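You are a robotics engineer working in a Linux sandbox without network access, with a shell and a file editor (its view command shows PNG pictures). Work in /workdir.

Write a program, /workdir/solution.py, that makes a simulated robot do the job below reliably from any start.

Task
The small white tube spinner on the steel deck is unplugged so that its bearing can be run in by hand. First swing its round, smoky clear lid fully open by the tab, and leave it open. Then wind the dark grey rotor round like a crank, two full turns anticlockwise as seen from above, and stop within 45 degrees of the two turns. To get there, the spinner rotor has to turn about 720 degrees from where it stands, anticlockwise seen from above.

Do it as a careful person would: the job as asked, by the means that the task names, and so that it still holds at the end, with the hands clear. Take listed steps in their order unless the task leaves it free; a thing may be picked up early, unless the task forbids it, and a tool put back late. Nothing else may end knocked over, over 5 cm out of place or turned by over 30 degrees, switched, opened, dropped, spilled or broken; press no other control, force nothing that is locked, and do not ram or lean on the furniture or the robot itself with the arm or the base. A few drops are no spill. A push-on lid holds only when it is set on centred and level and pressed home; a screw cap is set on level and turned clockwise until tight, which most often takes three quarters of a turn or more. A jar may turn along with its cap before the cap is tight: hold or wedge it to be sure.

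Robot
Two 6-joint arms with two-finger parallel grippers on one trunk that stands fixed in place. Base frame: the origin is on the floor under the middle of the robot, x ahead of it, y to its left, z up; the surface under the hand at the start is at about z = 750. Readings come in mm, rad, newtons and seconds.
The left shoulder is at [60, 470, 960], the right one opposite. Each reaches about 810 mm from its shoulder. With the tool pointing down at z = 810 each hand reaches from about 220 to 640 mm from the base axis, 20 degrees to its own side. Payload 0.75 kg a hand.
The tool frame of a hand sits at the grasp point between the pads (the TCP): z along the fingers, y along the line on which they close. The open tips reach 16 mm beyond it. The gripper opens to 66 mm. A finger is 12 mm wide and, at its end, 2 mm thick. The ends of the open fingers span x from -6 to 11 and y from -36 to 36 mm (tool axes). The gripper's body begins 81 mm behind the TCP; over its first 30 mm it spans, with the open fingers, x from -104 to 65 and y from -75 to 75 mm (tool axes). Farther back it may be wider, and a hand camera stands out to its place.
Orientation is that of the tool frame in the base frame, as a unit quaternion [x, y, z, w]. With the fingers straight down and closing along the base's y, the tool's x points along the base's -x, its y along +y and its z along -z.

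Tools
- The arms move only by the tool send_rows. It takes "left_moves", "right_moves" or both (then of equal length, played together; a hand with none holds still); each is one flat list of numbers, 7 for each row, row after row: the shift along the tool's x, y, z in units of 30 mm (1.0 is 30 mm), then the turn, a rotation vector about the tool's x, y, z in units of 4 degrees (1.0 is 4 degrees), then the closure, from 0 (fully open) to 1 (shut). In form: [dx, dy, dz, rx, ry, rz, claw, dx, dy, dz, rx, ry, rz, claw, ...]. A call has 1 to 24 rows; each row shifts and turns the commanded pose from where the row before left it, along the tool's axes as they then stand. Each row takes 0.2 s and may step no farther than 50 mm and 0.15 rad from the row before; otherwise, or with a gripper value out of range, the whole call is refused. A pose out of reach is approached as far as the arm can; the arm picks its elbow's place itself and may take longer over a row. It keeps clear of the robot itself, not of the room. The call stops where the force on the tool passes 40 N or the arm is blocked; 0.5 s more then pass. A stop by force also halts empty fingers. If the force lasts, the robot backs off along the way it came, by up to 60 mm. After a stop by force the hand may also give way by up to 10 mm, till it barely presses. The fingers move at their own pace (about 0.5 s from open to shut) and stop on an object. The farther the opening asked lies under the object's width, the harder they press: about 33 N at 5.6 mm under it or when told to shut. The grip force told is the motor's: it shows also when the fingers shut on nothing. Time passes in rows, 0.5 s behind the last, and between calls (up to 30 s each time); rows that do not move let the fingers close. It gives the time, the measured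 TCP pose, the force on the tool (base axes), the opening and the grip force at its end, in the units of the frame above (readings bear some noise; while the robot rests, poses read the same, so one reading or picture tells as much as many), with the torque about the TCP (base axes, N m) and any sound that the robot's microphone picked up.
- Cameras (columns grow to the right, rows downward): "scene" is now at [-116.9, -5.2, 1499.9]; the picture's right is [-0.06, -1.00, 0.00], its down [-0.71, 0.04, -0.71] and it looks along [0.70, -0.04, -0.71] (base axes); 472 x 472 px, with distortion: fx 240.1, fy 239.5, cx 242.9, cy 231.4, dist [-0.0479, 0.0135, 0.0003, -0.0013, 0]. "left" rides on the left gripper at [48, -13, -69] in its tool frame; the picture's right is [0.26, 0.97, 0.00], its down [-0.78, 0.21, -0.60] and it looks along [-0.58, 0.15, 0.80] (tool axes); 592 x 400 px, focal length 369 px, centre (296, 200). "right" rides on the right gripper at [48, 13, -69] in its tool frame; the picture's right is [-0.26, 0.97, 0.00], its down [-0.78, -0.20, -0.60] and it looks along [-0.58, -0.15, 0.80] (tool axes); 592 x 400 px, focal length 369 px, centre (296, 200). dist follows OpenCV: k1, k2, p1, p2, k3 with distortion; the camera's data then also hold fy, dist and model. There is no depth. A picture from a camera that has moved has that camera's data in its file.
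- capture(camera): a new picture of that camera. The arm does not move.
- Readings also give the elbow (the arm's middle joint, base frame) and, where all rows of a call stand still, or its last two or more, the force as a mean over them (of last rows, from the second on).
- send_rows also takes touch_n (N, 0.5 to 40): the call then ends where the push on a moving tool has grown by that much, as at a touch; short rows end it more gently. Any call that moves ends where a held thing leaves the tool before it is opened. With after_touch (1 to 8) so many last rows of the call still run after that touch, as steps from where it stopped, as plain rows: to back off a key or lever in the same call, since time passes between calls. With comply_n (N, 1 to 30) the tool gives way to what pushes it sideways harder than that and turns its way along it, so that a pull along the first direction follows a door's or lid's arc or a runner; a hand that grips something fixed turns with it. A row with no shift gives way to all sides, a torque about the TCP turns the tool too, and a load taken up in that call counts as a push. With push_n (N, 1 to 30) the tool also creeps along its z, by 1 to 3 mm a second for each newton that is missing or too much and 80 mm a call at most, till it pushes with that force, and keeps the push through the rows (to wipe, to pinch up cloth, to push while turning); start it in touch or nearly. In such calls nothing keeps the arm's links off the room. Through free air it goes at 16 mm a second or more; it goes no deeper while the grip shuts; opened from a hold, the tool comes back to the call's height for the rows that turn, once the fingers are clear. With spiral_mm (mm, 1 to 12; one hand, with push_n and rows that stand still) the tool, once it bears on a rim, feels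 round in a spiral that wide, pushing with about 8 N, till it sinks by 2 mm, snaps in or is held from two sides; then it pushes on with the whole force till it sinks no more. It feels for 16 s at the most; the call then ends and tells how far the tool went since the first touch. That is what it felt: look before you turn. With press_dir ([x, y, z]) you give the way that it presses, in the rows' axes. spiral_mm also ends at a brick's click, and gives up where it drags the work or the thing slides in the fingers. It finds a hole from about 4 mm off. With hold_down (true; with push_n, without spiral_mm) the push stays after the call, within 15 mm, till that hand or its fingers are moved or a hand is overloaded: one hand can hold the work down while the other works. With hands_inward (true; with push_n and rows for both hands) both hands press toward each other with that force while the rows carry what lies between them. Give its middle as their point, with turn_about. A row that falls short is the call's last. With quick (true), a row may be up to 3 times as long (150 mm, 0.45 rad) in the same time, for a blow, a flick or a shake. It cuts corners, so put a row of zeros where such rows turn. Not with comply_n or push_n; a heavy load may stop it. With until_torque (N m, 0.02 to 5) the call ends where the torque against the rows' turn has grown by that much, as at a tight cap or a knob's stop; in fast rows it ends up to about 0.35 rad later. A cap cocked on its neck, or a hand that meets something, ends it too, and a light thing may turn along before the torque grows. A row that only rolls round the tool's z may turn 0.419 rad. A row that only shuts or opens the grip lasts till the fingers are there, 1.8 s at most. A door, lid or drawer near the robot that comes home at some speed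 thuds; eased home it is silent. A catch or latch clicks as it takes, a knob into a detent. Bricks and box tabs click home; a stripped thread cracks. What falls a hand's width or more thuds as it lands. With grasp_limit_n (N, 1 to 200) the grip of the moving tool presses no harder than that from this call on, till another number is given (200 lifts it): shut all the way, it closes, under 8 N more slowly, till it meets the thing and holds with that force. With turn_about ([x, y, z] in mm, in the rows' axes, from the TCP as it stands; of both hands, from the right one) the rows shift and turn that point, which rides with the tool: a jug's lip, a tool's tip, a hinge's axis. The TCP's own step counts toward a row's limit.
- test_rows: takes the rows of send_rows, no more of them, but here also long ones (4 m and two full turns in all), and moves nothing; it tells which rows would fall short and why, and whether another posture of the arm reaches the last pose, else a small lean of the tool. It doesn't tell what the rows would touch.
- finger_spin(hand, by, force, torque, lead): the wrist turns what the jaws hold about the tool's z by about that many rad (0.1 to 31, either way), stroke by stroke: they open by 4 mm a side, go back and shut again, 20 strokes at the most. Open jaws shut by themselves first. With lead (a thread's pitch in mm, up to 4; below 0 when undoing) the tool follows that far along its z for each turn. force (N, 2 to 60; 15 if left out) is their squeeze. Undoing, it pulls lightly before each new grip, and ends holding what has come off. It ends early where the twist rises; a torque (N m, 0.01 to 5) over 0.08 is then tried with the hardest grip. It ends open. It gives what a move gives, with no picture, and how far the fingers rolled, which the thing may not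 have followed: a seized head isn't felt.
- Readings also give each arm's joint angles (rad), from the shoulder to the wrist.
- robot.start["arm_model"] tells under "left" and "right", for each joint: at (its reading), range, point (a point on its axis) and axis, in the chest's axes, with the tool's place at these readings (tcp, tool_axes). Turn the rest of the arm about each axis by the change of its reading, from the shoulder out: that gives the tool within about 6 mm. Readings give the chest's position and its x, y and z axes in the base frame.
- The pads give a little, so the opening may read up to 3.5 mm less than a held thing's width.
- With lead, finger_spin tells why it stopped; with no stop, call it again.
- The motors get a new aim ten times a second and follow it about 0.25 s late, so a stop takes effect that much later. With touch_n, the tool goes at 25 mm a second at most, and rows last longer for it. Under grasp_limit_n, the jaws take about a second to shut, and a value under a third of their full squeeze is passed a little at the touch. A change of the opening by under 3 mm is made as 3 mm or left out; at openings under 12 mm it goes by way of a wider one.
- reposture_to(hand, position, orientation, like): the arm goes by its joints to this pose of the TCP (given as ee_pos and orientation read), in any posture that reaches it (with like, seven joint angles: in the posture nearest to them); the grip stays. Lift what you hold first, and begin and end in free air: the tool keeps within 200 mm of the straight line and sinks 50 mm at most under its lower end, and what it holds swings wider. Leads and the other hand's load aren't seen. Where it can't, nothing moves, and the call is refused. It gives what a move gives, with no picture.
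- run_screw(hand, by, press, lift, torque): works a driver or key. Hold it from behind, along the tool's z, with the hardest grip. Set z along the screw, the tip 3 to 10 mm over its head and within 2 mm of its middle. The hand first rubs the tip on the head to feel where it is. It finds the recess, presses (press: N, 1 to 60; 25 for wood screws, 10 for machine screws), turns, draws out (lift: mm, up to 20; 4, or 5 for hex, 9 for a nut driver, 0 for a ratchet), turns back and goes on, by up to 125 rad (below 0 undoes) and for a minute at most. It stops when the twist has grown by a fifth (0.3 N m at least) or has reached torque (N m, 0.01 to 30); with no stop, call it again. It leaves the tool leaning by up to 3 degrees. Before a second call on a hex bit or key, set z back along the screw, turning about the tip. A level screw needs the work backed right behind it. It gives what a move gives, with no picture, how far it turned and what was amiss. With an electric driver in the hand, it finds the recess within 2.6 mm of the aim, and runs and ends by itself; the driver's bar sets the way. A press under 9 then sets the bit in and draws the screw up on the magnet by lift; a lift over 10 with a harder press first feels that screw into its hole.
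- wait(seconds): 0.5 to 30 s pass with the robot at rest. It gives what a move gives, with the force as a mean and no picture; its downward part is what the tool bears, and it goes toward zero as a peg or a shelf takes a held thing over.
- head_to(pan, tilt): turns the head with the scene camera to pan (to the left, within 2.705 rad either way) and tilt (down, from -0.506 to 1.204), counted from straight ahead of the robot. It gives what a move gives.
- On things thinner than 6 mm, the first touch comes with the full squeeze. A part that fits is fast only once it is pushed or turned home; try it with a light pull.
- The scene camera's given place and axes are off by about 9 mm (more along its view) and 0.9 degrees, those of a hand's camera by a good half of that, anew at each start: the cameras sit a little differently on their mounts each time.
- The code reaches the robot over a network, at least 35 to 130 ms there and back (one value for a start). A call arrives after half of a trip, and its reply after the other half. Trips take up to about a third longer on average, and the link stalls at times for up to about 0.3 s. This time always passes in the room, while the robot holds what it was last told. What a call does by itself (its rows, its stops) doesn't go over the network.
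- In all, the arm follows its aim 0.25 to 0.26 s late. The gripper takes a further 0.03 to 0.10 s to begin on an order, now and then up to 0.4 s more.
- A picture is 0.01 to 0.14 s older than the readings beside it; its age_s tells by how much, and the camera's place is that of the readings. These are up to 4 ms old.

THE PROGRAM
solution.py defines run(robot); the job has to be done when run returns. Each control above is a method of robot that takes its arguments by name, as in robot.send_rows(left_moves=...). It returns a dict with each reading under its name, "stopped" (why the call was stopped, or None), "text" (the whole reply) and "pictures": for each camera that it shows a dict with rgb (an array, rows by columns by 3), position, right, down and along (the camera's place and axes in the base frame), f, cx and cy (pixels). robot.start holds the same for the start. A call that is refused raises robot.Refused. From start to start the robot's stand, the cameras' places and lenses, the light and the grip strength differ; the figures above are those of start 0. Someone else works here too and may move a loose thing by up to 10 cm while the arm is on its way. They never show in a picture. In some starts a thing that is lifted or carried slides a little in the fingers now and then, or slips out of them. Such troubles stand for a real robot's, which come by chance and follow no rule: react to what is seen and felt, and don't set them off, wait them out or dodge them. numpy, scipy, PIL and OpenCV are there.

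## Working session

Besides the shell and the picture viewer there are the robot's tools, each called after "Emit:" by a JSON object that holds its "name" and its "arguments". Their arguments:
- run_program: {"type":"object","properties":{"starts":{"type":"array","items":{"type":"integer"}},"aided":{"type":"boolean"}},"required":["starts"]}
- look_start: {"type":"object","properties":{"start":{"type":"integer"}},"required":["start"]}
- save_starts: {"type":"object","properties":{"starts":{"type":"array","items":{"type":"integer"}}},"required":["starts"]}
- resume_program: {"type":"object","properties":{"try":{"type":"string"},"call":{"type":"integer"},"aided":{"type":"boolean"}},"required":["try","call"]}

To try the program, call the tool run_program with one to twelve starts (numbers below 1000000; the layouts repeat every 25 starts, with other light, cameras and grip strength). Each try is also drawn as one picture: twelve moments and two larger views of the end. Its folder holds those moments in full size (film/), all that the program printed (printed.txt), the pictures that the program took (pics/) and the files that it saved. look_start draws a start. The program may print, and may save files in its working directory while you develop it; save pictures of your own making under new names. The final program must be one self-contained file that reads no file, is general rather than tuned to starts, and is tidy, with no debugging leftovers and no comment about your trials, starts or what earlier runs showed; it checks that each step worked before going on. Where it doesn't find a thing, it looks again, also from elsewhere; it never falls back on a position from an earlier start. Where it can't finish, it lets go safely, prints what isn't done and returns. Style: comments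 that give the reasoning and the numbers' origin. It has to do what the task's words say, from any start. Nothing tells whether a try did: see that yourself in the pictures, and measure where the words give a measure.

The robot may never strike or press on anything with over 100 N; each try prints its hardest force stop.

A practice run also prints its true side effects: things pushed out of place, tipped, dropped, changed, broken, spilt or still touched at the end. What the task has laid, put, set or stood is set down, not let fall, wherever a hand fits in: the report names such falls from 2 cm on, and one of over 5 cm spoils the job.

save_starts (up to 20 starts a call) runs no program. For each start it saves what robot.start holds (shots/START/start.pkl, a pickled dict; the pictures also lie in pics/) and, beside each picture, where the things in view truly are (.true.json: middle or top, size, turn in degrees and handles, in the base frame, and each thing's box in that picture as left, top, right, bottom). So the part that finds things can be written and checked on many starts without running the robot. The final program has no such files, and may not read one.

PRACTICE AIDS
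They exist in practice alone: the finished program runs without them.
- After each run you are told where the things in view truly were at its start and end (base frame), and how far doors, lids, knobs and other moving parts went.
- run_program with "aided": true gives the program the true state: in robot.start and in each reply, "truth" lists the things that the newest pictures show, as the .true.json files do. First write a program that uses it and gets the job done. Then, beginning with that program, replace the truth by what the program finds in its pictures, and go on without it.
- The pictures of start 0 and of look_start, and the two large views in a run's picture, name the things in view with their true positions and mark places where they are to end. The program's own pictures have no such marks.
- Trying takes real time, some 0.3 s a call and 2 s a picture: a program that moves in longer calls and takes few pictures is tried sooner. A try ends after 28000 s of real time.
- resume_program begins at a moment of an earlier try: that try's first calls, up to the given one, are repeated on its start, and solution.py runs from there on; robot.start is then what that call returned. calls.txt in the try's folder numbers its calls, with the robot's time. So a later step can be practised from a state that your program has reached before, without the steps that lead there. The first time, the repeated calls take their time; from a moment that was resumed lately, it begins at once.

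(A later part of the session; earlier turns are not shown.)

```bash
cd /workdir/runs && cut -c1-230 006_start1/log.txt | head -120
```

```text
#0 fit s=0.86 [130   0   0] lid 0.0 rotor 0.0 TRUE lid -0.0 rotor 0.0 at [450.0, 100.0, 812.0] yaw -90.0 tilt 0
#0 fit s=0.99 [186   0   0] lid 0.0 rotor 0.0 TRUE lid -0.0 rotor 0.0 at [450.0, 100.0, 812.0] yaw -90.0 tilt 0
#1 t=2 l err [-1.1  0.3  0.4] dq [ 1 -8  5  2 -6 -2] way [0 0 1 1 0 0] lead [ -5 -22   6   2  -2  -4] F [9.6, -10.4, 6.6] gap 65.9 0.1
#2 t=5 r err [-3.6 -0.2  3.6] dq [  2 -20   7  10  -4   3] way [0 0 1 1 0 0] lead [ -5 -14   5  -3  -3  -8] F [8.0, 10.8, 6.7] gap 65.9 0.1
#6 t=19 l err [-0.9 -0.1 -3.4] dq [ 2  5  3 -3 -2 -4] way [1 1 1 0 0 0] lead [ 3  9  5 -2  0 -2] F [0.6, 2.4, 4.4] gap 65.9 0.0
#7 fit s=0.86 [ 68 129   0] lid 0.1 rotor 0.0 TRUE lid -0.0 rotor 0.0 at [450.0, 100.0, 812.0] yaw -90.0 tilt 0
   look left frame-true [-4.1  8.4 -9.8] moved [ 9.4 15.7 -6.7] yaw 1.6 skew(base) [-0.  -1.6  0. ] tcp [-125.   -59.5  145.8] q [1.27, 0.24, 2.05, -1.7, 0.67, -2.34]
#8 t=22 l err [ 0.7  1.  -1.2] dq [-2  1  3 -1  0  6] way [1 1 0 1 1 0] lead [  4   9 -11   3   6  -6] F [-0.2, 14.4, 7.3] gap 65.9 0.1
#9 fit s=0.74 [79 98  0] lid 0.0 rotor 0.0 TRUE lid -0.0 rotor 0.0 at [450.0, 100.0, 812.0] yaw -90.0 tilt 0
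   look left frame-true [  1.2  12.6 -10.8] moved [ 5.3  4.2 -1. ] yaw 1.6 skew(base) [ 0.2 -2.4  0. ] tcp [-118.   -84.2   80.2] q [1.41, 0.88, 1.51, -1.59, 1.52, -2.31]
#10 t=24 l err [2.3 2.5 1.4] dq [-5 -2  3 -4  6  8] way [0 1 0 0 0 1] lead [ -1  10 -13   1  -4   0] F [-5.0, 13.9, 8.0] gap 65.9 0.1
#11 fit s=0.74 [122 127   0] lid -0.3 rotor 0.0 TRUE lid -0.0 rotor 0.0 at [450.0, 100.0, 812.0] yaw -90.0 tilt 0
   look left frame-true [ 0.5 11.4 -9.5] moved [-0.7 -1.2  1.3] yaw 1.7 skew(base) [ 0.2 -2.9 -0. ] tcp [-55.8 -72.5  60.1] q [1.28, 0.93, 1.48, -1.68, 1.43, -2.3]
#13 t=26 l err [-0.3  0.   0.8] dq [ 1 -2 -1  4  1  2] way [0 1 0 0 0 0] lead [ -2  12 -12  -2  -5  -8] F [-5.8, 11.0, 7.1] gap 30.0 0.0
#15 t=30 l err [ 0.9 -2.8 -2.7] dq [ -1  14 -11 -11   0 -13] way [0 0 1 0 0 1] lead [ -2 -22   5  -2  -5   0] F [7.1, -17.4, -8.0] gap 6.7 22.1
#16 t=32 l err [ 1.3 -2.2 -1.2] dq [-2  6 -7 -5 -5 -9] way [0 0 1 0 0 1] lead [ -2 -22   5  -2  -5   0] F [6.9, -16.1, -6.9] gap 6.7 21.9
#17 t=34 l err [ 1.7 -0.1  0.6] dq [-3  3 -5 -7  1  0] way [0 0 1 0 0 1] lead [ -2 -22   5  -2  -5   0] F [7.0, -14.4, -6.8] gap 6.7 22.1
#18 t=36 l err [2.1 0.4 1.2] dq [-6 -1 -3 -1 -5 -9] way [0 0 1 0 0 1] lead [ -2 -22   5  -2  -5   0] F [7.7, -11.5, -7.3] gap 6.7 21.8
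#19 t=38 l err [2.9 1.1 1.7] dq [-7 -2 -7  1 -4 -7] way [0 0 1 0 0 1] lead [ -2 -22   5  -2  -5   0] F [4.9, -11.8, -7.7] gap 6.7 22.1
#20 t=39 l err [3.6 3.3 2. ] dq [-13  -4  -5   2  -3  -4] way [0 0 1 0 1 1] lead [ -2 -22   5  -2   6   0] F [10.8, -10.3, -8.6] gap 7.0 23.0
#21 t=41 l err [4.4 3.7 2.8] dq [-14  -2  -8   1   1  -4] way [0 1 1 0 1 1] lead [-2 12  5 -2  6  0] F [1.1, -1.1, 8.7] gap 7.0 23.0
#23 t=44 l err [ 1.3 -0.7  1.6] dq [-3  2 -3 -7  7 -3] way [1 0 1 1 1 1] lead [  6 -24   6   8   1   2] F [5.3, -8.5, -11.9] gap 30.0 0.0
#25 fit s=0.79 [ 62 139  34] lid 99.0 rotor -0.2 TRUE lid 99.9 rotor -0.0 at [450.0, 100.0, 812.0] yaw -90.0 tilt 0
   look left frame-true [ 6.9 21.1 -9.4] moved [6.5 9.7 0.1] yaw 2.4 skew(base) [ 0.4 -1.8  0. ] tcp [-114.5  148.3  141.9] q [1.2, 0.2, 2.62, -1.93, 1.39, -0.12]
#26 t=47 l err [ 1.4 -1.5  0.9] dq [-3  0 -4 -8 -4 -2] way [0 1 0 0 0 0] lead [ 0 12 -9  4 -2 -6] F [-6.2, 7.8, 5.4] gap 65.9 0.1
#27 fit s=0.59 [ 37 120  13] lid 102.7 rotor -0.3 TRUE lid 99.9 rotor -0.0 at [450.0, 100.0, 812.0] yaw -90.0 tilt 0
   look left frame-true [12.1  8.2 -5. ] moved [  5.1 -12.9   4.3] yaw 3.5 skew(base) [-2.3 -3.6  0. ] tcp [-59.1 158.5 134.3] q [1.0, 0.24, 2.48, -2.03, 1.25, -0.21]
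#29 t=52 l err [-0.2 -0.6 -0.8] dq [ 4  4 -2  3  3 -3] way [0 1 0 0 0 0] lead [-3  9 -8  2 -4 -4] F [-9.8, 8.0, 6.8] gap 30.0 0.1
#31 t=55 l err [ 0.7  1.1 -1. ] dq [-3  3 -1  0 -1  7] way [0 1 1 0 1 1] lead [-3  9  6  2  1  2] F [5.0, -3.1, 5.4] gap 6.7 19.2
#33 t=58 l err [0.8 1.  1. ] dq [ -6  -5   5 -11  -2   2] way [1 0 1 1 1 0] lead [ 10 -20   3  15   3  -6] F [5.2, -8.9, -11.1] gap 29.6 0.1
#35 fit s=0.71 [ 60 116  28] lid 103.7 rotor -0.2 TRUE lid 102.9 rotor -0.0 at [450.0, 100.0, 812.0] yaw -90.0 tilt 0
   look left frame-true [ 7.8 14.9 -7.4] moved [-4.2  6.7 -2.4] yaw 2.6 skew(base) [-0.8 -2.3 -0. ] tcp [-110.7  160.8  142.2] q [1.2, 0.14, 2.57, -1.81, 1.31, -0.15]
#36 t=62 l err [-0.4  1.3 -1.2] dq [ 0 -6  5  3 -5 -3] way [1 0 0 1 1 0] lead [ 10 -16 -11  13   7  -4] F [2.4, -1.0, -8.6] gap 65.9 0.1
crank left [  0. -10.   0.]
#37 t=67 l err [-0.3 -0.8  1.1] dq [-5 -1 -2  9 -1 -5] way [0 1 0 1 1 1] lead [  1  10 -10   6   7   6] F [-7.9, 6.9, -8.1] gap 65.9 0.1
#38 t=70 r err [-3.1 -0.8  0.9] dq [ 7 -7  5 -6  5  7] way [1 1 0 0 0 0] lead [ -1  18 -13   0  -6 -13] F [-8.5, -16.0, -3.0] gap 65.9 0.1
#39 fit s=0.83 [145  79  81] lid 103.7 rotor -0.0 TRUE lid 102.9 rotor -0.0 at [450.0, 100.0, 812.0] yaw -90.0 tilt 0
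   look right frame-true [ 0.1  0.8 -3.2] moved [ -7.8 -14.2   4.3] yaw 1.1 skew(base) [0.9 0.7 0. ] tcp [-139.8 -115.2  165.7] q [1.1, 0.39, 1.34, -0.12, 1.15, 0.13]
#40 t=75 l err [-3.1 -2.8  0.1] dq [ 6  1 -1  6  6 -6] way [1 1 0 0 1 0] lead [ 7 10 -9 -2  3  0] F [-19.9, 20.1, -8.6] gap 65.9 0.0
#41 fit s=0.95 [192  38  93] lid 102.8 rotor 0.0 TRUE lid 102.9 rotor -0.0 at [450.0, 100.0, 812.0] yaw -90.0 tilt 0
   look left frame-true [-0.1 -1.5 -1.1] moved [-0.2 -2.3  2.1] yaw -0.3 skew(base) [ 2.5 -1.2  0. ] tcp [ -3.6  29.2 172.9] q [0.77, 0.74, 0.71, -0.12, 1.84, -0.83]
#42 t=78 l err [-0.2 -0.3 -7.4] dq [-1 10  5  4 -6  0] way [0 0 1 1 1 0] lead [  2 -24   0   3   8   0] F [9.6, -10.4, -2.0] gap 65.9 0.1
#43 fit s=0.95 [234  23 137] lid 102.8 rotor 0.0 TRUE lid 102.9 rotor -0.0 at [450.0, 100.0, 812.0] yaw -90.0 tilt 0
   look left frame-true [-0.6 -1.5 -1.4] moved [-0.4 -0.  -0.3] yaw 0.3 skew(base) [ 2.7 -1.1  0. ] tcp [  0.5  29.5 112.8] q [0.76, 0.74, 0.89, -0.11, 1.65, -0.82]
#44 t=80 l err [ 0.6 -0.6 -2.4] dq [ -1  10 -10   2   4  -5] way [0 0 0 1 1 0] lead [  2 -31  -2   2   5   4] F [1.0, -0.4, -7.2] gap 65.9 0.1
#45 fit s=0.93 [214  13  98] lid 102.5 rotor -0.0 TRUE lid 102.9 rotor -0.0 at [450.0, 100.0, 812.0] yaw -90.0 tilt 0
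   look left frame-true [-0.6 -1.9 -0.7] moved [-0.1 -0.4  0.6] yaw 0.4 skew(base) [ 2.7 -1.1  0. ] tcp [-22.2  20.1 117.3] q [0.76, 0.74, 0.88, 0.01, 1.71, -0.83]
#46 t=81 l err [-0.3  1.6 -2.1] dq [-1  6 -3 -1  9  3] way [0 0 1 1 0 1] lead [  3 -35   1   3 -10   3] F [-1.0, 0.8, -5.8] gap 65.9 0.0
#47 fit s=0.95 [170   0 141] lid 102.5 rotor -0.0 TRUE lid 102.9 rotor -0.0 at [450.0, 100.0, 812.0] yaw -90.0 tilt 0
   look left frame-true [-0.4 -2.   0.4] moved [ 0.2 -0.1  1.1] yaw 0.5 skew(base) [ 2.8 -1.   0. ] tcp [-33.4  -1.1 117. ] q [0.76, 0.74, 0.88, 0.12, 1.67, -0.81]
#48 t=83 l err [ 1.1 -0.2  0.2] dq [ 1  3 -7 -2  3  4] way [0 0 0 1 0 0] lead [  3 -37   3   4 -13   1] F [0.4, 0.0, -4.9] gap 65.9 0.1
#49 fit s=0.93 [132   0 107] lid 102.5 rotor 0.1 TRUE lid 102.9 rotor -0.0 at [450.0, 100.0, 812.0] yaw -90.0 tilt 0
   look left frame-true [-0.3 -2.1  1.3] moved [ 0.1 -0.1  0.9] yaw 0.5 skew(base) [ 2.8 -0.9  0. ] tcp [-22.6 -26.5 118.9] q [0.76, 0.74, 0.88, 0.18, 1.55, -0.82]
#50 t=85 l err [ 1.1 -1.1 -0.6] dq [ 1  3 -1  2 -9 -4] way [0 0 0 0 0 0] lead [  2 -39   3  -3  -7   3] F [1.5, -1.5, -5.5] gap 65.9 0.1
#51 fit s=0.86 [93  0 53] lid 102.5 rotor -0.2 TRUE lid 102.9 rotor -0.0 at [450.0, 100.0, 812.0] yaw -90.0 tilt 0
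   look left frame-true [ 0.1 -1.6  1.8] moved [0.4 0.5 0.5] yaw 0.5 skew(base) [ 2.7 -0.9  0. ] tcp [  0.4 -38.  117.8] q [0.76, 0.74, 0.88, 0.13, 1.42, -0.84]
#52 t=87 l err [ 0.  -0.9  1.8] dq [ 1  1 -7  4  3 -5] way [0 0 0 0 0 1] lead [  2 -40   8  -6  -9   7] F [6.6, -7.6, -2.3] gap 65.9 0.1
#53 fit s=0.95 [83  0 63] lid 102.5 rotor -0.1 TRUE lid 102.9 rotor -0.0 at [450.0, 100.0, 812.0] yaw -90.0 tilt 0
   look left frame-true [ 0.1 -1.4  0.9] moved [ 0.   0.3 -1. ] yaw 0.4 skew(base) [ 2.7 -0.9  0. ] tcp [ 23.  -28.5 120.9] q [0.76, 0.74, 0.87, 0.02, 1.38, -0.83]
#54 t=89 l err [0.6 0.  1.8] dq [ 1  1 -5 -2  4  3] way [0 0 1 0 1 1] lead [  1 -41   5  -5   2   5] F [6.5, -6.0, -5.1] gap 65.9 0.1
#55 fit s=0.98 [113   0 103] lid 102.5 rotor -0.0 TRUE lid 102.9 rotor -0.0 at [450.0, 100.0, 812.0] yaw -90.0 tilt 0
   look left frame-true [-0.3 -1.1 -0.5] moved [-0.4  0.2 -1.3] yaw 0.3 skew(base) [ 2.6 -1.   0. ] tcp [ 34.1  -4.3 121.8] q [0.76, 0.74, 0.88, -0.11, 1.43, -0.8]
#56 t=91 l err [0.2 0.9 1.3] dq [ 1 -1 -3 -4  5  2] way [0 0 1 0 1 1] lead [  1 -40   7  -2  -1   4] F [-1.3, 2.5, -8.3] gap 65.9 0.0
#57 fit s=0.94 [157   0 101] lid 102.5 rotor 0.0 TRUE lid 102.9 rotor -0.0 at [450.0, 100.0, 812.0] yaw -90.0 tilt 0
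   look left frame-true [-0.7 -1.1 -1.3] moved [-0.4 -0.  -0.9] yaw 0.2 skew(base) [ 2.6 -1.   0. ] tcp [ 24.5  20.3 121.6] q [0.76, 0.73, 0.88, -0.16, 1.54, -0.8]
#58 t=92 l err [-0.1 -0.5 -0.5] dq [-1 -2  5  6 -6  2] way [0 0 1 1 1 0] lead [  2 -39   4   0   4   2] F [13.5, -13.9, -1.6] gap 65.9 0.0
#59 fit s=0.94 [220  24 130] lid 102.8 rotor 0.0 TRUE lid 102.9 rotor -0.0 at [450.0, 100.0, 812.0] yaw -90.0 tilt 0
   look left frame-true [-0.5 -1.2 -1.3] moved [ 0.2 -0.1  0. ] yaw 0.2 skew(base) [ 2.7 -1.1  0. ] tcp [  0.5  29.  119.6] q [0.76, 0.73, 0.89, -0.11, 1.65, -0.82]
#60 t=94 l err [1.4 1.1 3.6] dq [-1 -4 -7 -3  8 -3] way [0 0 0 1 1 0] lead [  3 -36  13   2  -2   4] F [14.9, -14.5, 1.5] gap 65.9 0.0
#61 fit s=0.93 [213  16  98] lid 102.6 rotor 0.0 TRUE lid 102.9 rotor -0.0 at [450.0, 100.0, 812.0] yaw -90.0 tilt 0
   look left frame-true [-0.7 -1.8 -0.6] moved [-0.2 -0.6  0.7] yaw 0.4 skew(base) [ 2.6 -1.1  0. ] tcp [-21.4  21.6 123.2] q [0.76, 0.73, 0.88, 0.0, 1.71, -0.83]
#62 t=95 l err [ 2.1 -3.3  1.6] dq [  1  12 -29   2   9   1] way [0 1 1 1 0 1] lead [  2   1  18   1 -16   3] F [2.0, -1.9, 4.5] gap 65.9 0.0
#63 fit s=0.92 [209   9 100] lid 102.4 rotor -0.1 TRUE lid 102.9 rotor -0.0 at [450.0, 100.0, 812.0] yaw -90.0 tilt 0
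   look left frame-true [-0.8 -1.7 -1.5] moved [-0.6 -0.2 -0.5] yaw 0.5 skew(base) [ 2.6 -1.2  0. ] tcp [-20.6  17.2 107.1] q [0.76, 0.75, 0.9, 0.01, 1.67, -0.82]
#65 t=101 l err [ 1.1 -1.4  0.9] dq [  1   5 -13  -2   7  -2] way [0 1 1 1 0 1] lead [  1  -2  27   3 -20   5] F [2.0, -2.1, 6.2] gap 0.0 0.0
#66 t=102 l err [-1.8  0.1 -6.3] dq [  1   5  13   5 -11   3] way [0 0 1 1 0 1] lead [  0 -40  18  -1 -13   3] F [16.5, -15.1, -1.9] gap 0.0 0.2
#67 t=102 l err [-1.6  1.  -1.5] dq [  0  -7  18   1 -11   3] way [0 0 0 0 1 0] lead [  0 -35   0  -3   6   2] F [19.3, -18.7, -2.9] gap 0.0 0.1
#68 t=103 l err [-1.5  1.7  1.3] dq [ 0 -7 10 -2  3  3] way [0 1 0 0 1 0] lead [ 0  3 -6 -2  4  0] F [-15.0, 15.6, -1.6] gap 0.0 0.0
#69 t=104 l err [ 1.7 -1.2  1.8] dq [  0  -5   3  -2 -11   3] way [0 1 0 0 0 0] lead [ 0  7 -8 -1 -5 -1] F [-7.4, 5.8, 2.9] gap 0.0 0.1
#70 t=106 l err [-2.5  2.6 -3.6] dq [ 0  2 11 -2  3 -4] way [0 1 1 0 0 0] lead [ 0  5 10  1 -6  1] F [-2.7, 2.4, 5.1] gap 0.0 0.1
#71 t=107 l err [-0.   0.  -1.1] dq [ 0  0  4  0 -4  2] way [0 0 0 0 0 1] lead [  0 -35 -11   1  -3   2] F [8.2, -8.0, -6.7] gap 0.0 0.0
#72 t=108 l err [ 4.4 -2.3  7.2] dq [  0  -4 -21  -7   5   2] way [0 0 0 1 0 0] lead [  0 -32   3   4  -7   0] F [-4.6, 3.8, -6.1] gap 0.0 0.1
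#73 t=109 l err [4.5 1.  4.8] dq [-7 -8 -5 -4 -2  0] way [0 1 1 1 0 0] lead [ 5 11 14  7 -6  0] F [14.5, -12.0, 14.9] gap 0.0 1.0
finger 30
#74 fit s=0.74 [139  74  64] lid 103.1 rotor 14.3 TRUE lid 102.9 rotor 14.7 at [450.0, 100.0, 812.0] yaw -90.0 tilt 0
   look right frame-true [ 0.6  0.9 -2.7] moved [ 1.3  2.6 -1.1] yaw 1.0 skew(base) [ 1.1  0.7 -0. ] tcp [-140.1 -115.6  165.2] q [1.1, 0.39, 1.34, -0.12, 1.15, 0.13]
#75 t=110 l err [-3.5  0.8 -6.4] dq [ 1 13  0  6  8 -2] way [1 1 1 1 0 0] lead [  6   2  13   3 -12   1] F [-5.7, 5.2, 3.9] gap 0.0 0.1
#76 t=112 l err [-3.4  1.2 -6.8] dq [ 1 13  2  3  8 -1] way [1 0 1 1 0 0] lead [  5 -41  12   1 -17   2] F [6.0, -5.0, -5.6] gap 0.0 0.0
finger 60
#77 fit s=0.58 [125  73  19] lid 103.0 rotor 1.3 TRUE lid 103.0 rotor 62.2 at [450.0, 100.0, 812.0] yaw -90.0 tilt 0
   look right frame-true [ 0.1  1.2 -1.9] moved [-0.4  0.3  0.8] yaw 0.9 skew(base) [ 1.2  0.7 -0. ] tcp [-139.5 -116.1  164.4] q [1.1, 0.39, 1.34, -0.12, 1.15, 0.13]
#78 t=113 l err [ 1.5 -2.9  1.2] dq [  1  -3   1   1 -15  -1] way [1 0 0 1 0 0] lead [  5 -38   2   0  -7   2] F [19.6, -18.3, -3.0] gap 0.0 0.1
#79 t=114 l err [-0.6 -0.8  0.1] dq [ 1  0 -1  0 -1 -1] way [1 1 0 1 0 0] lead [ 4  2  3  0 -6  3] F [-6.3, 6.0, 3.3] gap 0.0 0.1
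finger 90
#80 fit s=0.62 [129  72  33] lid 103.2 rotor -10.3 TRUE lid 103.1 rotor 80.5 at [450.0, 100.0, 812.0] yaw -90.0 tilt 0
   look right frame-true [ 0.6  0.8 -2.6] moved [ 0.5 -0.4 -0.7] yaw 1.0 skew(base) [ 1.1  0.6 -0. ] tcp [-140.2 -115.5  165.1] q [1.1, 0.39, 1.34, -0.12, 1.15, 0.13]
#81 t=116 l err [-1.2 -0.2 -0.6] dq [ 1  6 -8  0 13 -1] way [1 1 0 0 0 0] lead [  3  -3   9   0 -15   4] F [-15.3, 15.3, 2.0] gap 0.0 0.1
#82 t=117 l err [-0.4 -0.5 -2.2] dq [ 0  7 -7  4  7  0] way [1 0 1 0 0 0] lead [  3 -43  17  -3 -20   5] F [7.8, -8.6, -4.4] gap 0.0 0.0
finger 120
#83 fit s=0.71 [129  74  63] lid 103.4 rotor 17.9 TRUE lid 103.1 rotor 108.5 at [450.0, 100.0, 812.0] yaw -90.0 tilt 0
   look right frame-true [ 0.3  0.8 -3.3] moved [-0.3 -0.  -0.7] yaw 1.1 skew(base) [ 1.   0.8 -0. ] tcp [-140.  -115.3  165.8] q [1.1, 0.39, 1.34, -0.12, 1.15, 0.13]
#84 t=118 l err [ 1.  -0.7 -0.8] dq [ 0  0  1  1 -6 -1] way [1 0 1 0 0 1] lead [  3 -44  16  -3 -16   2] F [13.7, -14.7, -3.7] gap 0.0 0.1
#85 t=119 l err [ 0.1 -0.3 -1.1] dq [ 0  0  2  2 -6 -5] way [1 0 1 0 0 1] lead [  3 -44  15  -5 -12   6] F [18.1, -17.7, -2.9] gap 0.0 0.1
finger 150
#86 fit s=0.75 [140  79  68] lid 103.2 rotor 52.7 TRUE lid 103.2 rotor 142.8 at [450.0, 100.0, 812.0] yaw -90.0 tilt 0
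   look right frame-true [ 0.5  1.1 -2.6] moved [0.2 0.3 0.7] yaw 1.0 skew(base) [ 1.1  0.7 -0. ] tcp [-140.  -115.7  165.1] q [1.1, 0.39, 1.34, -0.12, 1.15, 0.13]
#87 t=121 l err [-1.7  1.3 -1.1] dq [ 0 -1  4  2  5 -3] way [1 0 1 0 0 1] lead [  3 -44  13  -6 -16   8] F [4.4, -4.0, -4.9] gap 0.0 0.0
#88 t=122 l err [ 0.7 -0.7  1.1] dq [ 0  0 -1  2 -3  1] way [1 0 0 0 0 1] lead [  3 -43  10  -8 -14   7] F [-1.6, 1.8, -5.6] gap 0.0 0.2
finger 180
#89 fit s=0.77 [150  72  72] lid 103.3 rotor 77.8 TRUE lid 103.3 rotor 168.1 at [450.0, 100.0, 812.0] yaw -90.0 tilt 0
   look right frame-true [ 0.3  1.  -2.8] moved [-0.2 -0.1 -0.3] yaw 1.0 skew(base) [ 1.1  0.8 -0. ] tcp [-139.7 -115.8  165.3] q [1.1, 0.39, 1.34, -0.12, 1.15, 0.13]
#90 t=123 l err [-0.1  0.7  1.8] dq [ 0 -2 -2  0  8 -2] way [1 0 0 0 1 1] lead [  3 -41  11  -7  -1   9] F [11.5, -11.2, -5.9] gap 0.0 0.0
#91 t=124 l err [-0.7  0.5  0.2] dq [ 0 -2  3 -1  2 -2] way [1 1 1 0 1 1] lead [ 3 -1 11 -7 -3 10] F [-5.3, 3.9, 1.8] gap 0.0 0.0
finger 210
#92 fit s=0.78 [142  74  75] lid 103.6 rotor 105.8 TRUE lid 103.4 rotor 196.0 at [450.0, 100.0, 812.0] yaw -90.0 tilt 0
   look right frame-true [-0.1  0.8 -3.3] moved [-0.3 -0.2 -0.4] yaw 1.0 skew(base) [ 1.1  0.9 -0. ] tcp [-139.4 -115.6  165.8] q [1.1, 0.39, 1.34, -0.12, 1.15, 0.13]
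#93 t=126 l err [0.1 0.  0. ] dq [ 0  0  2  0 -3  2] way [1 1 0 0 1 1] lead [ 3 -1  9 -7 -1  8] F [-4.1, 3.9, 0.9] gap 0.0 0.0
#94 t=127 l err [1.  0.9 0.3] dq [ 0 -1  2 -6 -2  3] way [1 1 0 0 1 1] lead [ 3  0  8 -3  1  6] F [-3.2, 3.3, 0.5] gap 0.0 0.0
finger 240
#95 fit s=0.79 [142  73  87] lid 103.6 rotor 138.2 TRUE lid 103.4 rotor 228.1 at [450.0, 100.0, 812.0] yaw -90.0 tilt 0
```

```bash
cd /workdir/runs && cut -c1-230 006_start0/log.txt
```

```text
#0 fit s=0.98 [194   0   0] lid 0.0 rotor 0.0 TRUE lid -0.0 rotor 0.0 at [500.0, 0.0, 812.0] yaw -90.0 tilt 0
#0 fit s=0.98 [196   0   0] lid 0.0 rotor 0.0 TRUE lid -0.0 rotor 0.0 at [500.0, 0.0, 812.0] yaw -90.0 tilt 0
#1 t=2 l err [-0.6  0.6  3.3] dq [ -5 -12   0   6  -2 -11] way [0 0 1 1 0 0] lead [ -1 -20  10   0  -5   2] F [9.6, -10.8, 7.3] gap 66.0 0.1
#2 t=4 r err [-1.2 -0.7  3. ] dq [ -6 -10   1  11   0 -11] way [0 0 1 1 0 0] lead [  0 -21   9  -4  -6   2] F [10.1, 10.0, 7.1] gap 66.0 0.1
#7 t=19 l err [-0.3 -0.5 -2.7] dq [ 2  8 -5  5  5  3] way [1 1 0 0 0 0] lead [ 3  7 -6 -7 -8  0] F [-7.1, 16.1, 2.6] gap 66.0 0.0
#8 fit s=0.85 [ 70 140   0] lid 0.1 rotor 0.0 TRUE lid -0.0 rotor 0.0 at [500.0, 0.0, 812.0] yaw -90.0 tilt 0
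   look left frame-true [ 6.1 21.1 -4.7] moved [24.3 16.1 -3.8] yaw 4.2 skew(base) [ 0.9 -1.3  0. ] tcp [-141.6  -54.6  143.5] q [1.23, 0.51, 1.59, -1.46, 0.65, -2.64]
#9 t=22 l err [ 0.7  0.5 -1.2] dq [-2  0  4 -6 -1  1] way [1 1 0 0 1 0] lead [ 4  8 -9 -3  6 -1] F [-4.8, 20.1, 5.8] gap 66.0 0.0
#10 fit s=0.69 [ 90 101   0] lid -0.1 rotor 0.0 TRUE lid -0.0 rotor 0.0 at [500.0, 0.0, 812.0] yaw -90.0 tilt 0
   look left frame-true [10.1 24.8 -3.2] moved [3.9 3.7 1.6] yaw 3.5 skew(base) [ 2.1 -1.5 -0. ] tcp [-115.3  -63.2   77.6] q [1.29, 0.97, 1.29, -1.82, 1.26, -2.4]
#11 t=24 l err [-0.6 -1.4 -1.4] dq [ 1  5 -8  8 -4 -8] way [0 1 0 0 0 0] lead [-2  4 -3 -8 -6  5] F [-9.4, 20.8, 7.1] gap 66.0 0.0
#12 fit s=0.66 [105  65   0] lid -0.3 rotor 0.0 TRUE lid -0.0 rotor 0.0 at [500.0, 0.0, 812.0] yaw -90.0 tilt 0
   look left frame-true [ 9.2 22.1 -1.9] moved [-0.9 -2.7  1.3] yaw 3.6 skew(base) [ 3.2 -2.3 -0. ] tcp [-58.  -67.3  57.2] q [1.19, 1.08, 1.13, -1.86, 1.16, -2.42]
#14 t=27 l err [-0.9 -0.8 -1.5] dq [ 1  2 -3  5 -1  0] way [0 1 0 1 0 0] lead [-3  2 -1 -4 -5  5] F [-12.4, 24.0, 8.7] gap 30.1 0.1
#15 t=28 l err [-0.7 -1.1 -3.8] dq [ 1  4  2  0 -9 -2] way [0 0 1 0 0 0] lead [ -3 -23   8  -8   1   6] F [5.1, -12.2, -4.9] gap 30.1 0.0
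#16 t=28 l err [-0.6 -0.8 -2.2] dq [ 1  2  2 -5 -4  3] way [0 0 1 0 1 0] lead [ -4 -24   7  -5   9   3] F [5.0, -13.7, -5.9] gap 30.1 0.1
#17 t=29 l err [-0.9 -0.5 -1.9] dq [ 1  2  2 -3 -1  3] way [0 0 1 1 1 0] lead [ -5 -26   6  -2   9   1] F [-0.9, 2.3, -2.7] gap 30.1 0.2
#18 t=30 l err [-0.9 -0.4 -1.8] dq [ 1  2  0 -2 -1  3] way [0 0 1 1 1 0] lead [ -6 -28   6   0  10  -1] F [0.0, -2.4, -4.7] gap 30.1 0.6
#20 t=34 l err [-0.2 -1.3 -4. ] dq [  1  12 -11   0   2  -3] way [0 0 1 0 1 1] lead [ -6 -28   6  -5  10   6] F [9.5, -21.4, -10.7] gap 7.1 5.3
#21 t=36 l err [ 1.4 -0.3 -3.1] dq [ -1  10 -10   3   0   0] way [0 0 1 0 1 1] lead [ -6 -28   6  -5  10   6] F [9.7, -22.5, -9.1] gap 7.1 5.7
#22 t=38 l err [ 2.9  2.3 -2.1] dq [-5  6 -4  1  1  5] way [0 0 1 0 1 1] lead [ -6 -28   6  -5  10   6] F [10.2, -18.3, -8.5] gap 7.1 5.1
#23 t=40 l err [ 4.1  3.2 -2.4] dq [-9  9 -6 -1  4 10] way [0 0 1 0 1 1] lead [ -6 -28   6  -5  10   6] F [11.4, -17.4, -8.1] gap 7.1 4.9
#24 t=42 l err [ 5.6  3.7 -3.1] dq [-13  10  -6  -3  -2   6] way [0 0 1 0 1 1] lead [ -6 -28   6  -5  10   6] F [11.5, -14.6, -11.5] gap 7.1 5.4
#25 t=44 l err [ 4.1  3.2 -2.9] dq [-11   8  -6  -1  -3  -5] way [0 0 1 0 1 1] lead [ -6 -28   6  -5  10   6] F [13.3, -13.7, -10.9] gap 7.4 6.6
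#26 t=45 l err [ 2.   0.4 -1.3] dq [-3  1 -5  4 -8 -5] way [0 1 1 0 1 1] lead [-6  2  6 -5 10  6] F [6.0, -7.3, 1.3] gap 7.4 7.4
#28 t=49 l err [ 1.6 -1.4  4.7] dq [ -5  -6  -6 -10   5  -3] way [1 0 1 1 1 1] lead [  8 -24  11   7   6   8] F [5.6, -10.9, -10.5] gap 30.4 0.0
#30 fit s=0.70 [ 74 117  94] lid 99.9 rotor 1.0 TRUE lid 100.2 rotor 0.3 at [498.0, 1.0, 812.0] yaw -89.0 tilt 0
   look left frame-true [18.1 29.6 -0.2] moved [7.  8.5 1.7] yaw 4.9 skew(base) [ 1.6 -0.5  0. ] tcp [-114.5  143.   121.3] q [1.17, 0.62, 2.1, -1.95, 1.61, -0.15]
#31 t=52 l err [ 0.7  2.3 -0.7] dq [-5 -2  7 -4 -2  0] way [0 1 0 0 0 0] lead [-3  3 -6 -1  2 -1] F [-7.3, 9.3, 4.6] gap 66.0 0.1
#32 fit s=0.79 [ 24 114  40] lid 99.8 rotor 0.4 TRUE lid 100.2 rotor 0.3 at [498.0, 1.0, 812.0] yaw -89.0 tilt 0
   look left frame-true [17.3 26.8 -1.8] moved [-0.8 -2.9 -1.6] yaw 5.0 skew(base) [ 2.1 -0.2  0. ] tcp [-56.  151.8 129.9] q [1.03, 0.62, 2.0, -2.01, 1.51, -0.27]
#34 t=57 l err [0.5 1.1 2.1] dq [-1 -2  1  0  2  2] way [0 1 0 0 0 0] lead [-2  5 -6 -2  0 -3] F [-9.4, 11.4, 5.6] gap 30.1 0.0
#35 t=58 l err [0.9 0.7 1.9] dq [-1 -2 -3  0  2  0] way [0 1 0 0 0 0] lead [-1  6 -4 -2 -2 -3] F [-8.4, 11.6, 5.5] gap 30.1 0.1
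#36 t=58 l err [1.1 0.3 0.1] dq [-1  1 -3 -2 -2 -2] way [0 1 1 0 0 0] lead [ 0  6 13 -1 -1 -1] F [1.3, -3.5, 3.7] gap 30.1 0.1
#38 t=62 l err [-0.2 -6.1  3.7] dq [  7  -3  -8 -10  -2 -11] way [0 1 1 0 1 1] lead [ 0  6 13 -1  6  8] F [7.5, -9.5, 5.0] gap 6.8 18.3
#40 t=65 l err [-0.  -0.1  0.1] dq [ 0  1  1 -5  3  4] way [1 0 1 1 1 1] lead [  8 -24  12  10   4   5] F [5.7, -11.4, -11.0] gap 29.8 0.0
#42 fit s=0.73 [ 66 133  74] lid 104.3 rotor 1.2 TRUE lid 104.8 rotor 0.4 at [499.0, 2.0, 812.0] yaw -88.0 tilt 0
   look left frame-true [17.2 30.4 -1.1] moved [0.9 4.7 0.7] yaw 6.0 skew(base) [ 1.8 -0.2 -0. ] tcp [-113.   154.2  110.4] q [1.18, 0.65, 2.08, -1.86, 1.62, -0.07]
#43 t=68 l err [ 0.   0.9 -0.8] dq [0 3 1 4 4 2] way [1 0 1 1 0 0] lead [  8 -26  12   7  -3  -3] F [5.1, -12.3, -7.6] gap 65.7 0.1
crank right [-75. -75.   0.]
#45 t=75 l err [-2.4  0.5  0.2] dq [  1 -10   9   4  -4  -2] way [0 0 0 1 0 1] lead [  0 -19 -10   4  -1   7] F [-1.8, -0.6, -7.8] gap 65.7 0.0
#46 t=77 l err [-3.2 -0.5  1.8] dq [ 6 -5 -1  1  8  3] way [1 1 0 0 0 0] lead [  3   9 -10  -2  -6  -4] F [-9.5, 13.3, -3.4] gap 65.7 0.1
#47 fit s=0.84 [105  99  90] lid 104.4 rotor 0.2 TRUE lid 104.8 rotor 0.4 at [499.0, 2.0, 812.0] yaw -88.0 tilt 0
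   look left frame-true [ 4.5 13.5 -3.8] moved [-12.8 -16.9  -2.7] yaw 4.7 skew(base) [ 2. -3. -0.] tcp [-155.6  113.3  182.4] q [0.97, 0.16, 1.63, -0.16, 1.1, 0.37]
#48 t=82 r err [ 0.1  0.5 -2.2] dq [ 1  4 -1 -5  1  0] way [1 1 0 1 0 1] lead [ 3 10 -8 -1 -7  6] F [-16.4, -17.7, -2.4] gap 66.0 0.1
#49 fit s=0.98 [155 101 101] lid 104.9 rotor 0.6 TRUE lid 104.8 rotor 0.4 at [499.0, 2.0, 812.0] yaw -88.0 tilt 0
   look right frame-true [-0.7  2.3  1.9] moved [ -5.2 -11.3   5.7] yaw 3.6 skew(base) [-0.2  1.7 -0. ] tcp [  3.3  38.9 162.8] q [0.82, 0.77, 0.82, 0.19, 0.89, 2.11]
#50 t=85 r err [ -1.5  -0.3 -11.5] dq [ 1 18 -3  0  8  5] way [1 0 0 1 1 0] lead [  2 -33  -6  -1   0  -2] F [3.3, 3.1, -8.3] gap 66.0 0.1
#51 fit s=0.99 [183  46 161] lid 104.8 rotor 0.4 TRUE lid 104.8 rotor 0.4 at [499.0, 2.0, 812.0] yaw -88.0 tilt 0
   look right frame-true [-0.7  2.7  1.4] moved [-0.   0.4 -0.5] yaw 3.8 skew(base) [-0.   1.5 -0. ] tcp [ -3.6  26.9 104.7] q [0.82, 0.74, 1.07, 0.2, 0.67, 2.08]
#52 t=87 r err [-0.7  0.9 -2.7] dq [ 0  4  0  3  0 -2] way [1 0 0 0 1 1] lead [  2 -36  -6  -6   0   8] F [0.0, -1.2, -8.7] gap 66.0 0.0
#53 fit s=0.99 [270  36 145] lid 104.5 rotor 0.4 TRUE lid 104.8 rotor 0.4 at [499.0, 2.0, 812.0] yaw -88.0 tilt 0
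   look right frame-true [-1.3  3.4  0.8] moved [-0.5  0.7 -0.6] yaw 3.8 skew(base) [-0.1  1.6 -0. ] tcp [-26.2  17.5 115.4] q [0.82, 0.71, 1.04, 0.22, 0.85, 2.14]
#54 t=89 r err [-0.4  1.  -0.3] dq [ 0  1  2  3 -3 -2] way [1 0 0 0 1 1] lead [  2 -37  -7  -9   3   9] F [0.4, -0.1, -8.6] gap 66.0 0.1
#55 fit s=1.00 [230   0 140] lid 104.5 rotor 0.4 TRUE lid 104.8 rotor 0.4 at [499.0, 2.0, 812.0] yaw -88.0 tilt 0
   look right frame-true [-1.5  3.7  0.8] moved [-0.2  0.3  0. ] yaw 4.0 skew(base) [-0.1  1.3  0. ] tcp [-35.7  -6.3 119.2] q [0.82, 0.69, 1.02, 0.14, 1.02, 2.23]
#56 t=91 r err [-0.9  1.1  1.8] dq [  1   2 -10   5   9  -1] way [1 0 0 0 1 1] lead [  1 -38  -1 -12  -4   9] F [0.9, -0.1, -9.1] gap 66.0 0.0
#57 fit s=0.96 [190   0 116] lid 104.5 rotor 0.4 TRUE lid 104.8 rotor 0.4 at [499.0, 2.0, 812.0] yaw -88.0 tilt 0
   look right frame-true [-2.4  3.5  0.5] moved [-0.9 -0.2 -0.3] yaw 4.2 skew(base) [ 0.  1. -0.] tcp [-25.9 -29.7 122.4] q [0.82, 0.69, 0.99, -0.0, 1.09, 2.29]
#58 t=93 r err [-0.6 -0.5 -0.8] dq [ 1 -2  5 -4 -1  5] way [1 1 1 0 0 1] lead [ 0 11  6 -9 -6  6] F [-3.7, -5.9, 3.4] gap 66.0 0.0
#59 fit s=0.95 [179   0 110] lid 104.5 rotor 0.4 TRUE lid 104.8 rotor 0.4 at [499.0, 2.0, 812.0] yaw -88.0 tilt 0
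   look right frame-true [-2.5  2.7  0.1] moved [-0.2 -0.8 -0.4] yaw 4.2 skew(base) [ 0.3  0.9 -0. ] tcp [ -2.  -40.6 120. ] q [0.82, 0.69, 1.02, -0.15, 1.01, 2.33]
#60 t=95 r err [-1.4  1.1  0.9] dq [ 2 -1  0  3  2 -1] way [1 1 1 0 0 1] lead [ -1  12   6 -11  -8   7] F [2.8, 4.5, 6.4] gap 66.0 0.1
#61 fit s=0.99 [187   0 128] lid 104.5 rotor 0.4 TRUE lid 104.8 rotor 0.4 at [499.0, 2.0, 812.0] yaw -88.0 tilt 0
   look right frame-true [-2.1  2.1  1. ] moved [ 0.4 -0.6  0.9] yaw 4.1 skew(base) [ 0.4  1.  -0. ] tcp [ 20.8 -28.7 119.6] q [0.82, 0.7, 1.04, -0.22, 0.84, 2.35]
#62 t=97 r err [-0.6  1.5 -0. ] dq [ 2  1 -5  0  2  4] way [0 1 1 1 0 0] lead [-1 11  9  0 -9 -5] F [3.2, 4.1, 7.3] gap 66.0 0.0
#63 fit s=0.99 [211   1 122] lid 104.5 rotor 0.4 TRUE lid 104.8 rotor 0.4 at [499.0, 2.0, 812.0] yaw -88.0 tilt 0
   look right frame-true [-1.6  2.2  1.3] moved [0.6 0.2 0.3] yaw 4.0 skew(base) [ 0.3  1.2 -0. ] tcp [ 31.4  -4.9 116.9] q [0.82, 0.72, 1.07, -0.19, 0.65, 2.31]
#64 t=99 r err [-0.4  0.9 -0.5] dq [ 0  2 -2  0  2 -7] way [0 1 1 1 0 0] lead [ -1   9  11  -1 -11   0] F [-2.4, -1.3, 5.2] gap 66.0 0.1
#65 fit s=0.98 [179  18 108] lid 104.8 rotor 0.4 TRUE lid 104.8 rotor 0.4 at [499.0, 2.0, 812.0] yaw -88.0 tilt 0
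   look right frame-true [-1.   2.3  1.3] moved [ 0.6  0.  -0. ] yaw 3.8 skew(base) [ 0.2  1.5 -0. ] tcp [ 21.5  18.5 115.5] q [0.82, 0.73, 1.08, 0.01, 0.57, 2.15]
#66 t=101 r err [-0.1 -0.3 -0.2] dq [-1  0  1  3  2 -2] way [0 0 0 1 1 0] lead [ -1 -37  -1  -3  -5   1] F [-2.2, -0.6, -9.0] gap 66.0 0.1
#67 fit s=0.99 [178  54 140] lid 104.8 rotor 0.4 TRUE lid 104.8 rotor 0.4 at [499.0, 2.0, 812.0] yaw -88.0 tilt 0
   look right frame-true [-0.9  2.6  1.4] moved [0.1 0.4 0.1] yaw 3.8 skew(base) [ 0.   1.6 -0. ] tcp [ -2.1  26.9 116. ] q [0.82, 0.72, 1.07, 0.2, 0.66, 2.08]
#68 t=103 r err [ 2.3 -0.   1. ] dq [ -2  -3   5  -4 -12   2] way [0 0 0 0 1 1] lead [  0 -36  -5  -8   3   6] F [10.0, 10.0, -6.4] gap 66.0 0.0
#69 fit s=0.98 [265  36 138] lid 104.5 rotor 0.4 TRUE lid 104.8 rotor 0.4 at [499.0, 2.0, 812.0] yaw -88.0 tilt 0
   look right frame-true [-1.   3.2  1.1] moved [-0.1  0.6 -0.3] yaw 3.8 skew(base) [-0.1  1.6 -0. ] tcp [-23.6  16.6 118.8] q [0.82, 0.7, 1.05, 0.22, 0.84, 2.15]
#70 t=104 r err [ 0.7 -1.1  0.6] dq [ -2  -6  12  -1 -11   3] way [0 1 1 1 0 0] lead [ 1 14  2 -2 -4 -1] F [-1.1, -2.6, 4.9] gap 66.0 0.1
#71 fit s=0.99 [277  24 165] lid 104.4 rotor 0.4 TRUE lid 104.8 rotor 0.4 at [499.0, 2.0, 812.0] yaw -88.0 tilt 0
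   look right frame-true [-1.5  3.4  0.4] moved [-0.8  1.2 -1.6] yaw 3.9 skew(base) [0.  1.4 0. ] tcp [-24.7  15.4 104.1] q [0.82, 0.71, 1.08, 0.23, 0.8, 2.14]
#73 t=106 r err [ 0.9 -0.2  1.2] dq [-1  1 -7 -4  9  3] way [1 1 1 1 0 0] lead [  0  13   7   0 -10  -3] F [2.4, 2.4, 5.4] gap 0.0 26.2
#74 t=107 r err [ 0.8  0.  -0.8] dq [-1  3 -2 -2  2  1] way [1 1 1 1 0 0] lead [  0  11   9   1 -12  -4] F [5.1, 3.1, 6.2] gap 0.0 25.5
#75 t=109 r err [0.6 1.7 5.4] dq [ 1 -5 -9 -1  6  4] way [1 1 1 1 0 0] lead [ -1  15  15   2 -16  -6] F [1.0, 0.2, 8.2] gap 0.0 26.0
#76 t=110 r err [1.4 3.5 5.3] dq [  1  -5  -3   8 -11  -3] way [1 1 1 1 0 0] lead [-1 18 17 -4 -8 -4] F [10.4, 10.7, 10.8] gap 0.0 26.0
#77 t=111 r err [1.2 3.  5.2] dq [  1  -4  -2   6 -13   2] way [1 1 1 0 1 1] lead [ -2  21  18 -13  12   4] F [11.4, 11.9, 11.0] gap 0.0 25.6
#78 t=111 r err [-2.5 -1.5 -2.7] dq [ 1  0  0 -8 15  6] way [1 1 1 0 1 1] lead [-3 21 18 -7  2  0] F [0.8, 1.1, 2.7] gap 0.0 25.7
#79 t=112 r err [-3.1 -1.2 -9.3] dq [ 1 11  5  3  1 -6] way [1 1 1 1 0 0] lead [-4 13 14 -6 -9  1] F [6.1, 7.2, 5.6] gap 0.0 25.5
#80 t=114 r err [ 1.  -1.7 -1.8] dq [-3  4 -3  1  4 -4] way [1 0 0 0 1 1] lead [ -2 -38  -3  -8  -1   3] F [-0.8, 0.1, -9.2] gap 0.0 25.5
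#81 t=115 r err [ 1.4 -0.9 -0. ] dq [-3  2 -1 -1  2 -4] way [1 0 0 0 1 1] lead [  0 -40  -2  -7  -2   6] F [-1.3, -1.9, -9.7] gap 0.0 25.7
finger 30
#82 fit s=0.62 [86 80 50] lid 104.3 rotor 29.9 TRUE lid 105.0 rotor 30.2 at [499.0, 2.0, 812.0] yaw -88.0 tilt 0
   look left frame-true [ 4.7 14.3 -3.4] moved [ 6.2 10.9 -3.7] yaw 4.7 skew(base) [ 2.2 -3.2 -0. ] tcp [-155.8  112.6  182. ] q [0.97, 0.16, 1.63, -0.16, 1.1, 0.37]
#83 t=116 r err [2.4 0.9 4. ] dq [ -1  -5   0  -2 -10   5] way [1 0 0 0 1 1] lead [  1 -36  -2  -6   5   3] F [12.0, 11.0, -7.2] gap 0.0 25.8
#84 t=117 r err [-1.  -1.1 -0.8] dq [-1 -1  1  0  6 -4] way [1 0 0 0 1 1] lead [  1 -35  -3  -6   1   5] F [0.0, -1.5, -8.6] gap 0.0 25.6
finger 60
#85 fit s=0.73 [ 89 101  70] lid 104.2 rotor 54.5 TRUE lid 105.0 rotor 54.7 at [499.0, 2.0, 812.0] yaw -88.0 tilt 0
   look left frame-true [ 4.8 14.6 -4.4] moved [ 0.1  0.2 -1.1] yaw 4.6 skew(base) [ 2.3 -3.1 -0. ] tcp [-156.1  112.1  183. ] q [0.97, 0.16, 1.63, -0.16, 1.1, 0.37]
#86 t=119 r err [-0.1  0.3  0.6] dq [-1 -3  1  2 -3  0] way [1 0 0 0 1 1] lead [  2 -33  -4  -7   3   5] F [0.4, -0.9, -7.8] gap 0.0 25.6
#87 t=120 r err [-1.1  0.4 -1.4] dq [ 1  3 -1  5  2 -5] way [1 1 0 0 1 1] lead [  1  10  -4 -11   2   9] F [-15.0, -17.4, 0.3] gap 0.0 26.1
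finger 90
#88 fit s=0.75 [90 98 74] lid 104.3 rotor 72.2 TRUE lid 105.0 rotor 72.6 at [499.0, 2.0, 812.0] yaw -88.0 tilt 0
   look left frame-true [ 4.8 14.4 -4.1] moved [ 0.  -0.2  0.3] yaw 4.7 skew(base) [ 2.2 -3.1 -0. ] tcp [-156.   112.5  182.7] q [0.97, 0.16, 1.63, -0.16, 1.1, 0.37]
#89 t=122 r err [0.5 1.5 1.9] dq [ 1 -1 -4  3 -1  1] way [1 0 0 0 0 1] lead [  0 -33  -1 -13  -8   8] F [-2.2, -2.6, -7.3] gap 0.0 25.4
#90 t=123 r err [-0.5 -0.9 -0.8] dq [ 2 -1 -1 -5  3  2] way [1 1 1 0 0 1] lead [ -1  11  15 -10 -10   7] F [3.1, 2.7, 5.2] gap 0.0 26.0
finger 120
#91 fit s=0.75 [105  79  76] lid 104.7 rotor 99.9 TRUE lid 105.0 rotor 100.3 at [499.0, 2.0, 812.0] yaw -88.0 tilt 0
   look left frame-true [ 5.1 13.4 -2.7] moved [ 0.3 -1.   1.4] yaw 4.8 skew(base) [ 1.9 -3.3 -0. ] tcp [-156.   113.7  181.3] q [0.97, 0.16, 1.63, -0.16, 1.1, 0.37]
#92 t=124 r err [-1.2 -0.4 -2.1] dq [2 1 2 2 4 2] way [1 1 1 0 0 1] lead [ -2  10  13 -11 -13   5] F [0.9, 0.3, 5.7] gap 0.0 26.1
#93 t=126 r err [ 0.1 -0.4 -0.8] dq [ 2  1  4 -7 -3  4] way [1 1 1 0 0 1] lead [ -4   9  10  -7 -11   2] F [3.5, 3.2, 5.5] gap 0.0 26.2
finger 150
#94 fit s=0.74 [101  78  82] lid 104.6 rotor 135.7 TRUE lid 105.0 rotor 135.6 at [499.0, 2.0, 812.0] yaw -88.0 tilt 0
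   look left frame-true [ 5.  13.7 -2. ] moved [-0.   0.3  0.6] yaw 4.8 skew(base) [ 1.9 -3.4 -0. ] tcp [-156.1  113.4  180.6] q [0.97, 0.16, 1.63, -0.16, 1.1, 0.37]
#95 t=127 r err [-0.4  0.8  0.2] dq [ 2 -1  2 -2 -4  3] way [0 1 1 0 0 1] lead [ 0 10  9 -5 -8  0] F [3.4, 3.7, 6.2] gap 0.0 25.5
#96 t=128 r err [-1.3  0.8  0.1] dq [ 2 -1  3  1  0 -2] way [0 1 1 0 0 1] lead [-2 11  7 -6 -8  2] F [3.0, 3.7, 5.6] gap 0.0 25.6
finger 180
#97 fit s=0.78 [110  82  85] lid 104.6 rotor 169.9 TRUE lid 105.0 rotor 169.9 at [499.0, 2.0, 812.0] yaw -88.0 tilt 0
   look left frame-true [ 4.7 13.8 -2.9] moved [-0.4  0.1 -0.9] yaw 4.7 skew(base) [ 2.  -3.2 -0. ] tcp [-155.8  113.2  181.5] q [0.97, 0.16, 1.63, -0.16, 1.1, 0.37]
#98 t=130 r err [ 0.1 -1.3 -0.3] dq [-2  0 -1  3  7 -2] way [0 1 1 0 0 1] lead [ -1  11   8  -8 -13   3] F [-6.5, -7.6, 5.9] gap 0.0 26.0
#99 t=131 r err [ 2.6 -0.5  3.2] dq [-4 -4 -1  0 -6 -4] way [0 1 1 1 0 0] lead [ 3 14  8 -7 -8  4] F [3.2, 3.2, 6.3] gap 0.0 25.7
finger 210
#100 fit s=0.79 [104  95  76] lid 104.5 rotor 194.9 TRUE lid 105.0 rotor 195.2 at [499.0, 2.0, 812.0] yaw -88.0 tilt 0
   look left frame-true [ 4.6 13.8 -3.8] moved [-0.1  0.1 -1. ] yaw 4.7 skew(base) [ 2. -3. -0.] tcp [-155.7  113.   182.4] q [0.97, 0.16, 1.63, -0.16, 1.1, 0.37]
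#101 t=133 r err [ 4.6 -3.2  4.1] dq [-8 -6 -3 -2  0 -5] way [1 1 1 1 0 0] lead [ 2 18 10 -5 -9  7] F [0.5, -0.7, 8.8] gap 0.0 25.8
#102 t=134 r err [ 7.  -4.8  5.3] dq [-11  -6  -4  -9   1   1] way [1 1 1 1 0 0] lead [10 22 13  1 -9  6] F [3.4, -0.2, 9.5] gap 0.0 25.6
finger 240
#103 fit s=0.74 [92 94 75] lid 104.6 rotor 215.3 TRUE lid 105.0 rotor 215.7 at [499.0, 2.0, 812.0] yaw -88.0 tilt 0
   look left frame-true [ 5.1 13.7 -2.8] moved [ 0.5 -0.1  1.1] yaw 4.8 skew(base) [ 1.9 -3.3 -0. ] tcp [-156.2  113.3  181.4] q [0.97, 0.16, 1.63, -0.16, 1.1, 0.37]
#104 t=135 r err [ 0.7 -1.  -1.4] dq [-1  3 -3 -9  6 -7] way [1 1 1 1 0 0] lead [ 11  20  15   8 -14  11] F [3.5, 0.3, 11.7] gap 0.0 25.8
#105 t=137 r err [ 5.8 -6.6 -1. ] dq [-12   0   4 -18   1 -40] way [1 0 1 1 0 0] lead [ 19 -33  13  20 -14  25] F [20.8, 14.3, -3.7] gap 0.0 26.5
finger 270
#106 fit s=0.65 [81 79 66] lid 104.2 rotor 250.3 TRUE lid 105.0 rotor 250.1 at [499.0, 2.0, 812.0] yaw -88.0 tilt 0
   look left frame-true [ 4.3 14.8 -2.8] moved [-0.8  1.1 -0.1] yaw 4.6 skew(base) [ 2.3 -3.3 -0. ] tcp [-155.7  111.8  181.4] q [0.97, 0.16, 1.63, -0.16, 1.1, 0.37]
#107 t=138 r err [ 9.5 -9.7 -0.6] dq [-17  -1   1 -23   5 -65] way [1 0 0 1 1 0] lead [ 31 -32  -2  34  -2  39] F [3.1, -6.1, -8.0] gap 0.0 27.1
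#108 t=139 r err [0.3 0.4 0.3] dq [  4  -1   0 -25  -2 -79] way [1 0 0 1 1 0] lead [ 28 -31  -2  48   0  53] F [4.0, -4.0, -6.2] gap 0.0 27.1
finger 300
#109 fit s=0.28 [28 30 36] lid 107.2 rotor 238.0 TRUE lid 105.0 rotor 249.5 at [478.0, 15.0, 814.0] yaw -82.0 tilt 1
the left camera does not find the spinner
#110 t=141 r err [11.2 -7.4  6.1] dq [-19  -7  -3  -1  -2 -75] way [0 0 0 1 1 0] lead [ 16 -27   0  49   1  67] F [0.5, -7.1, -4.2] gap 0.0 27.3
```

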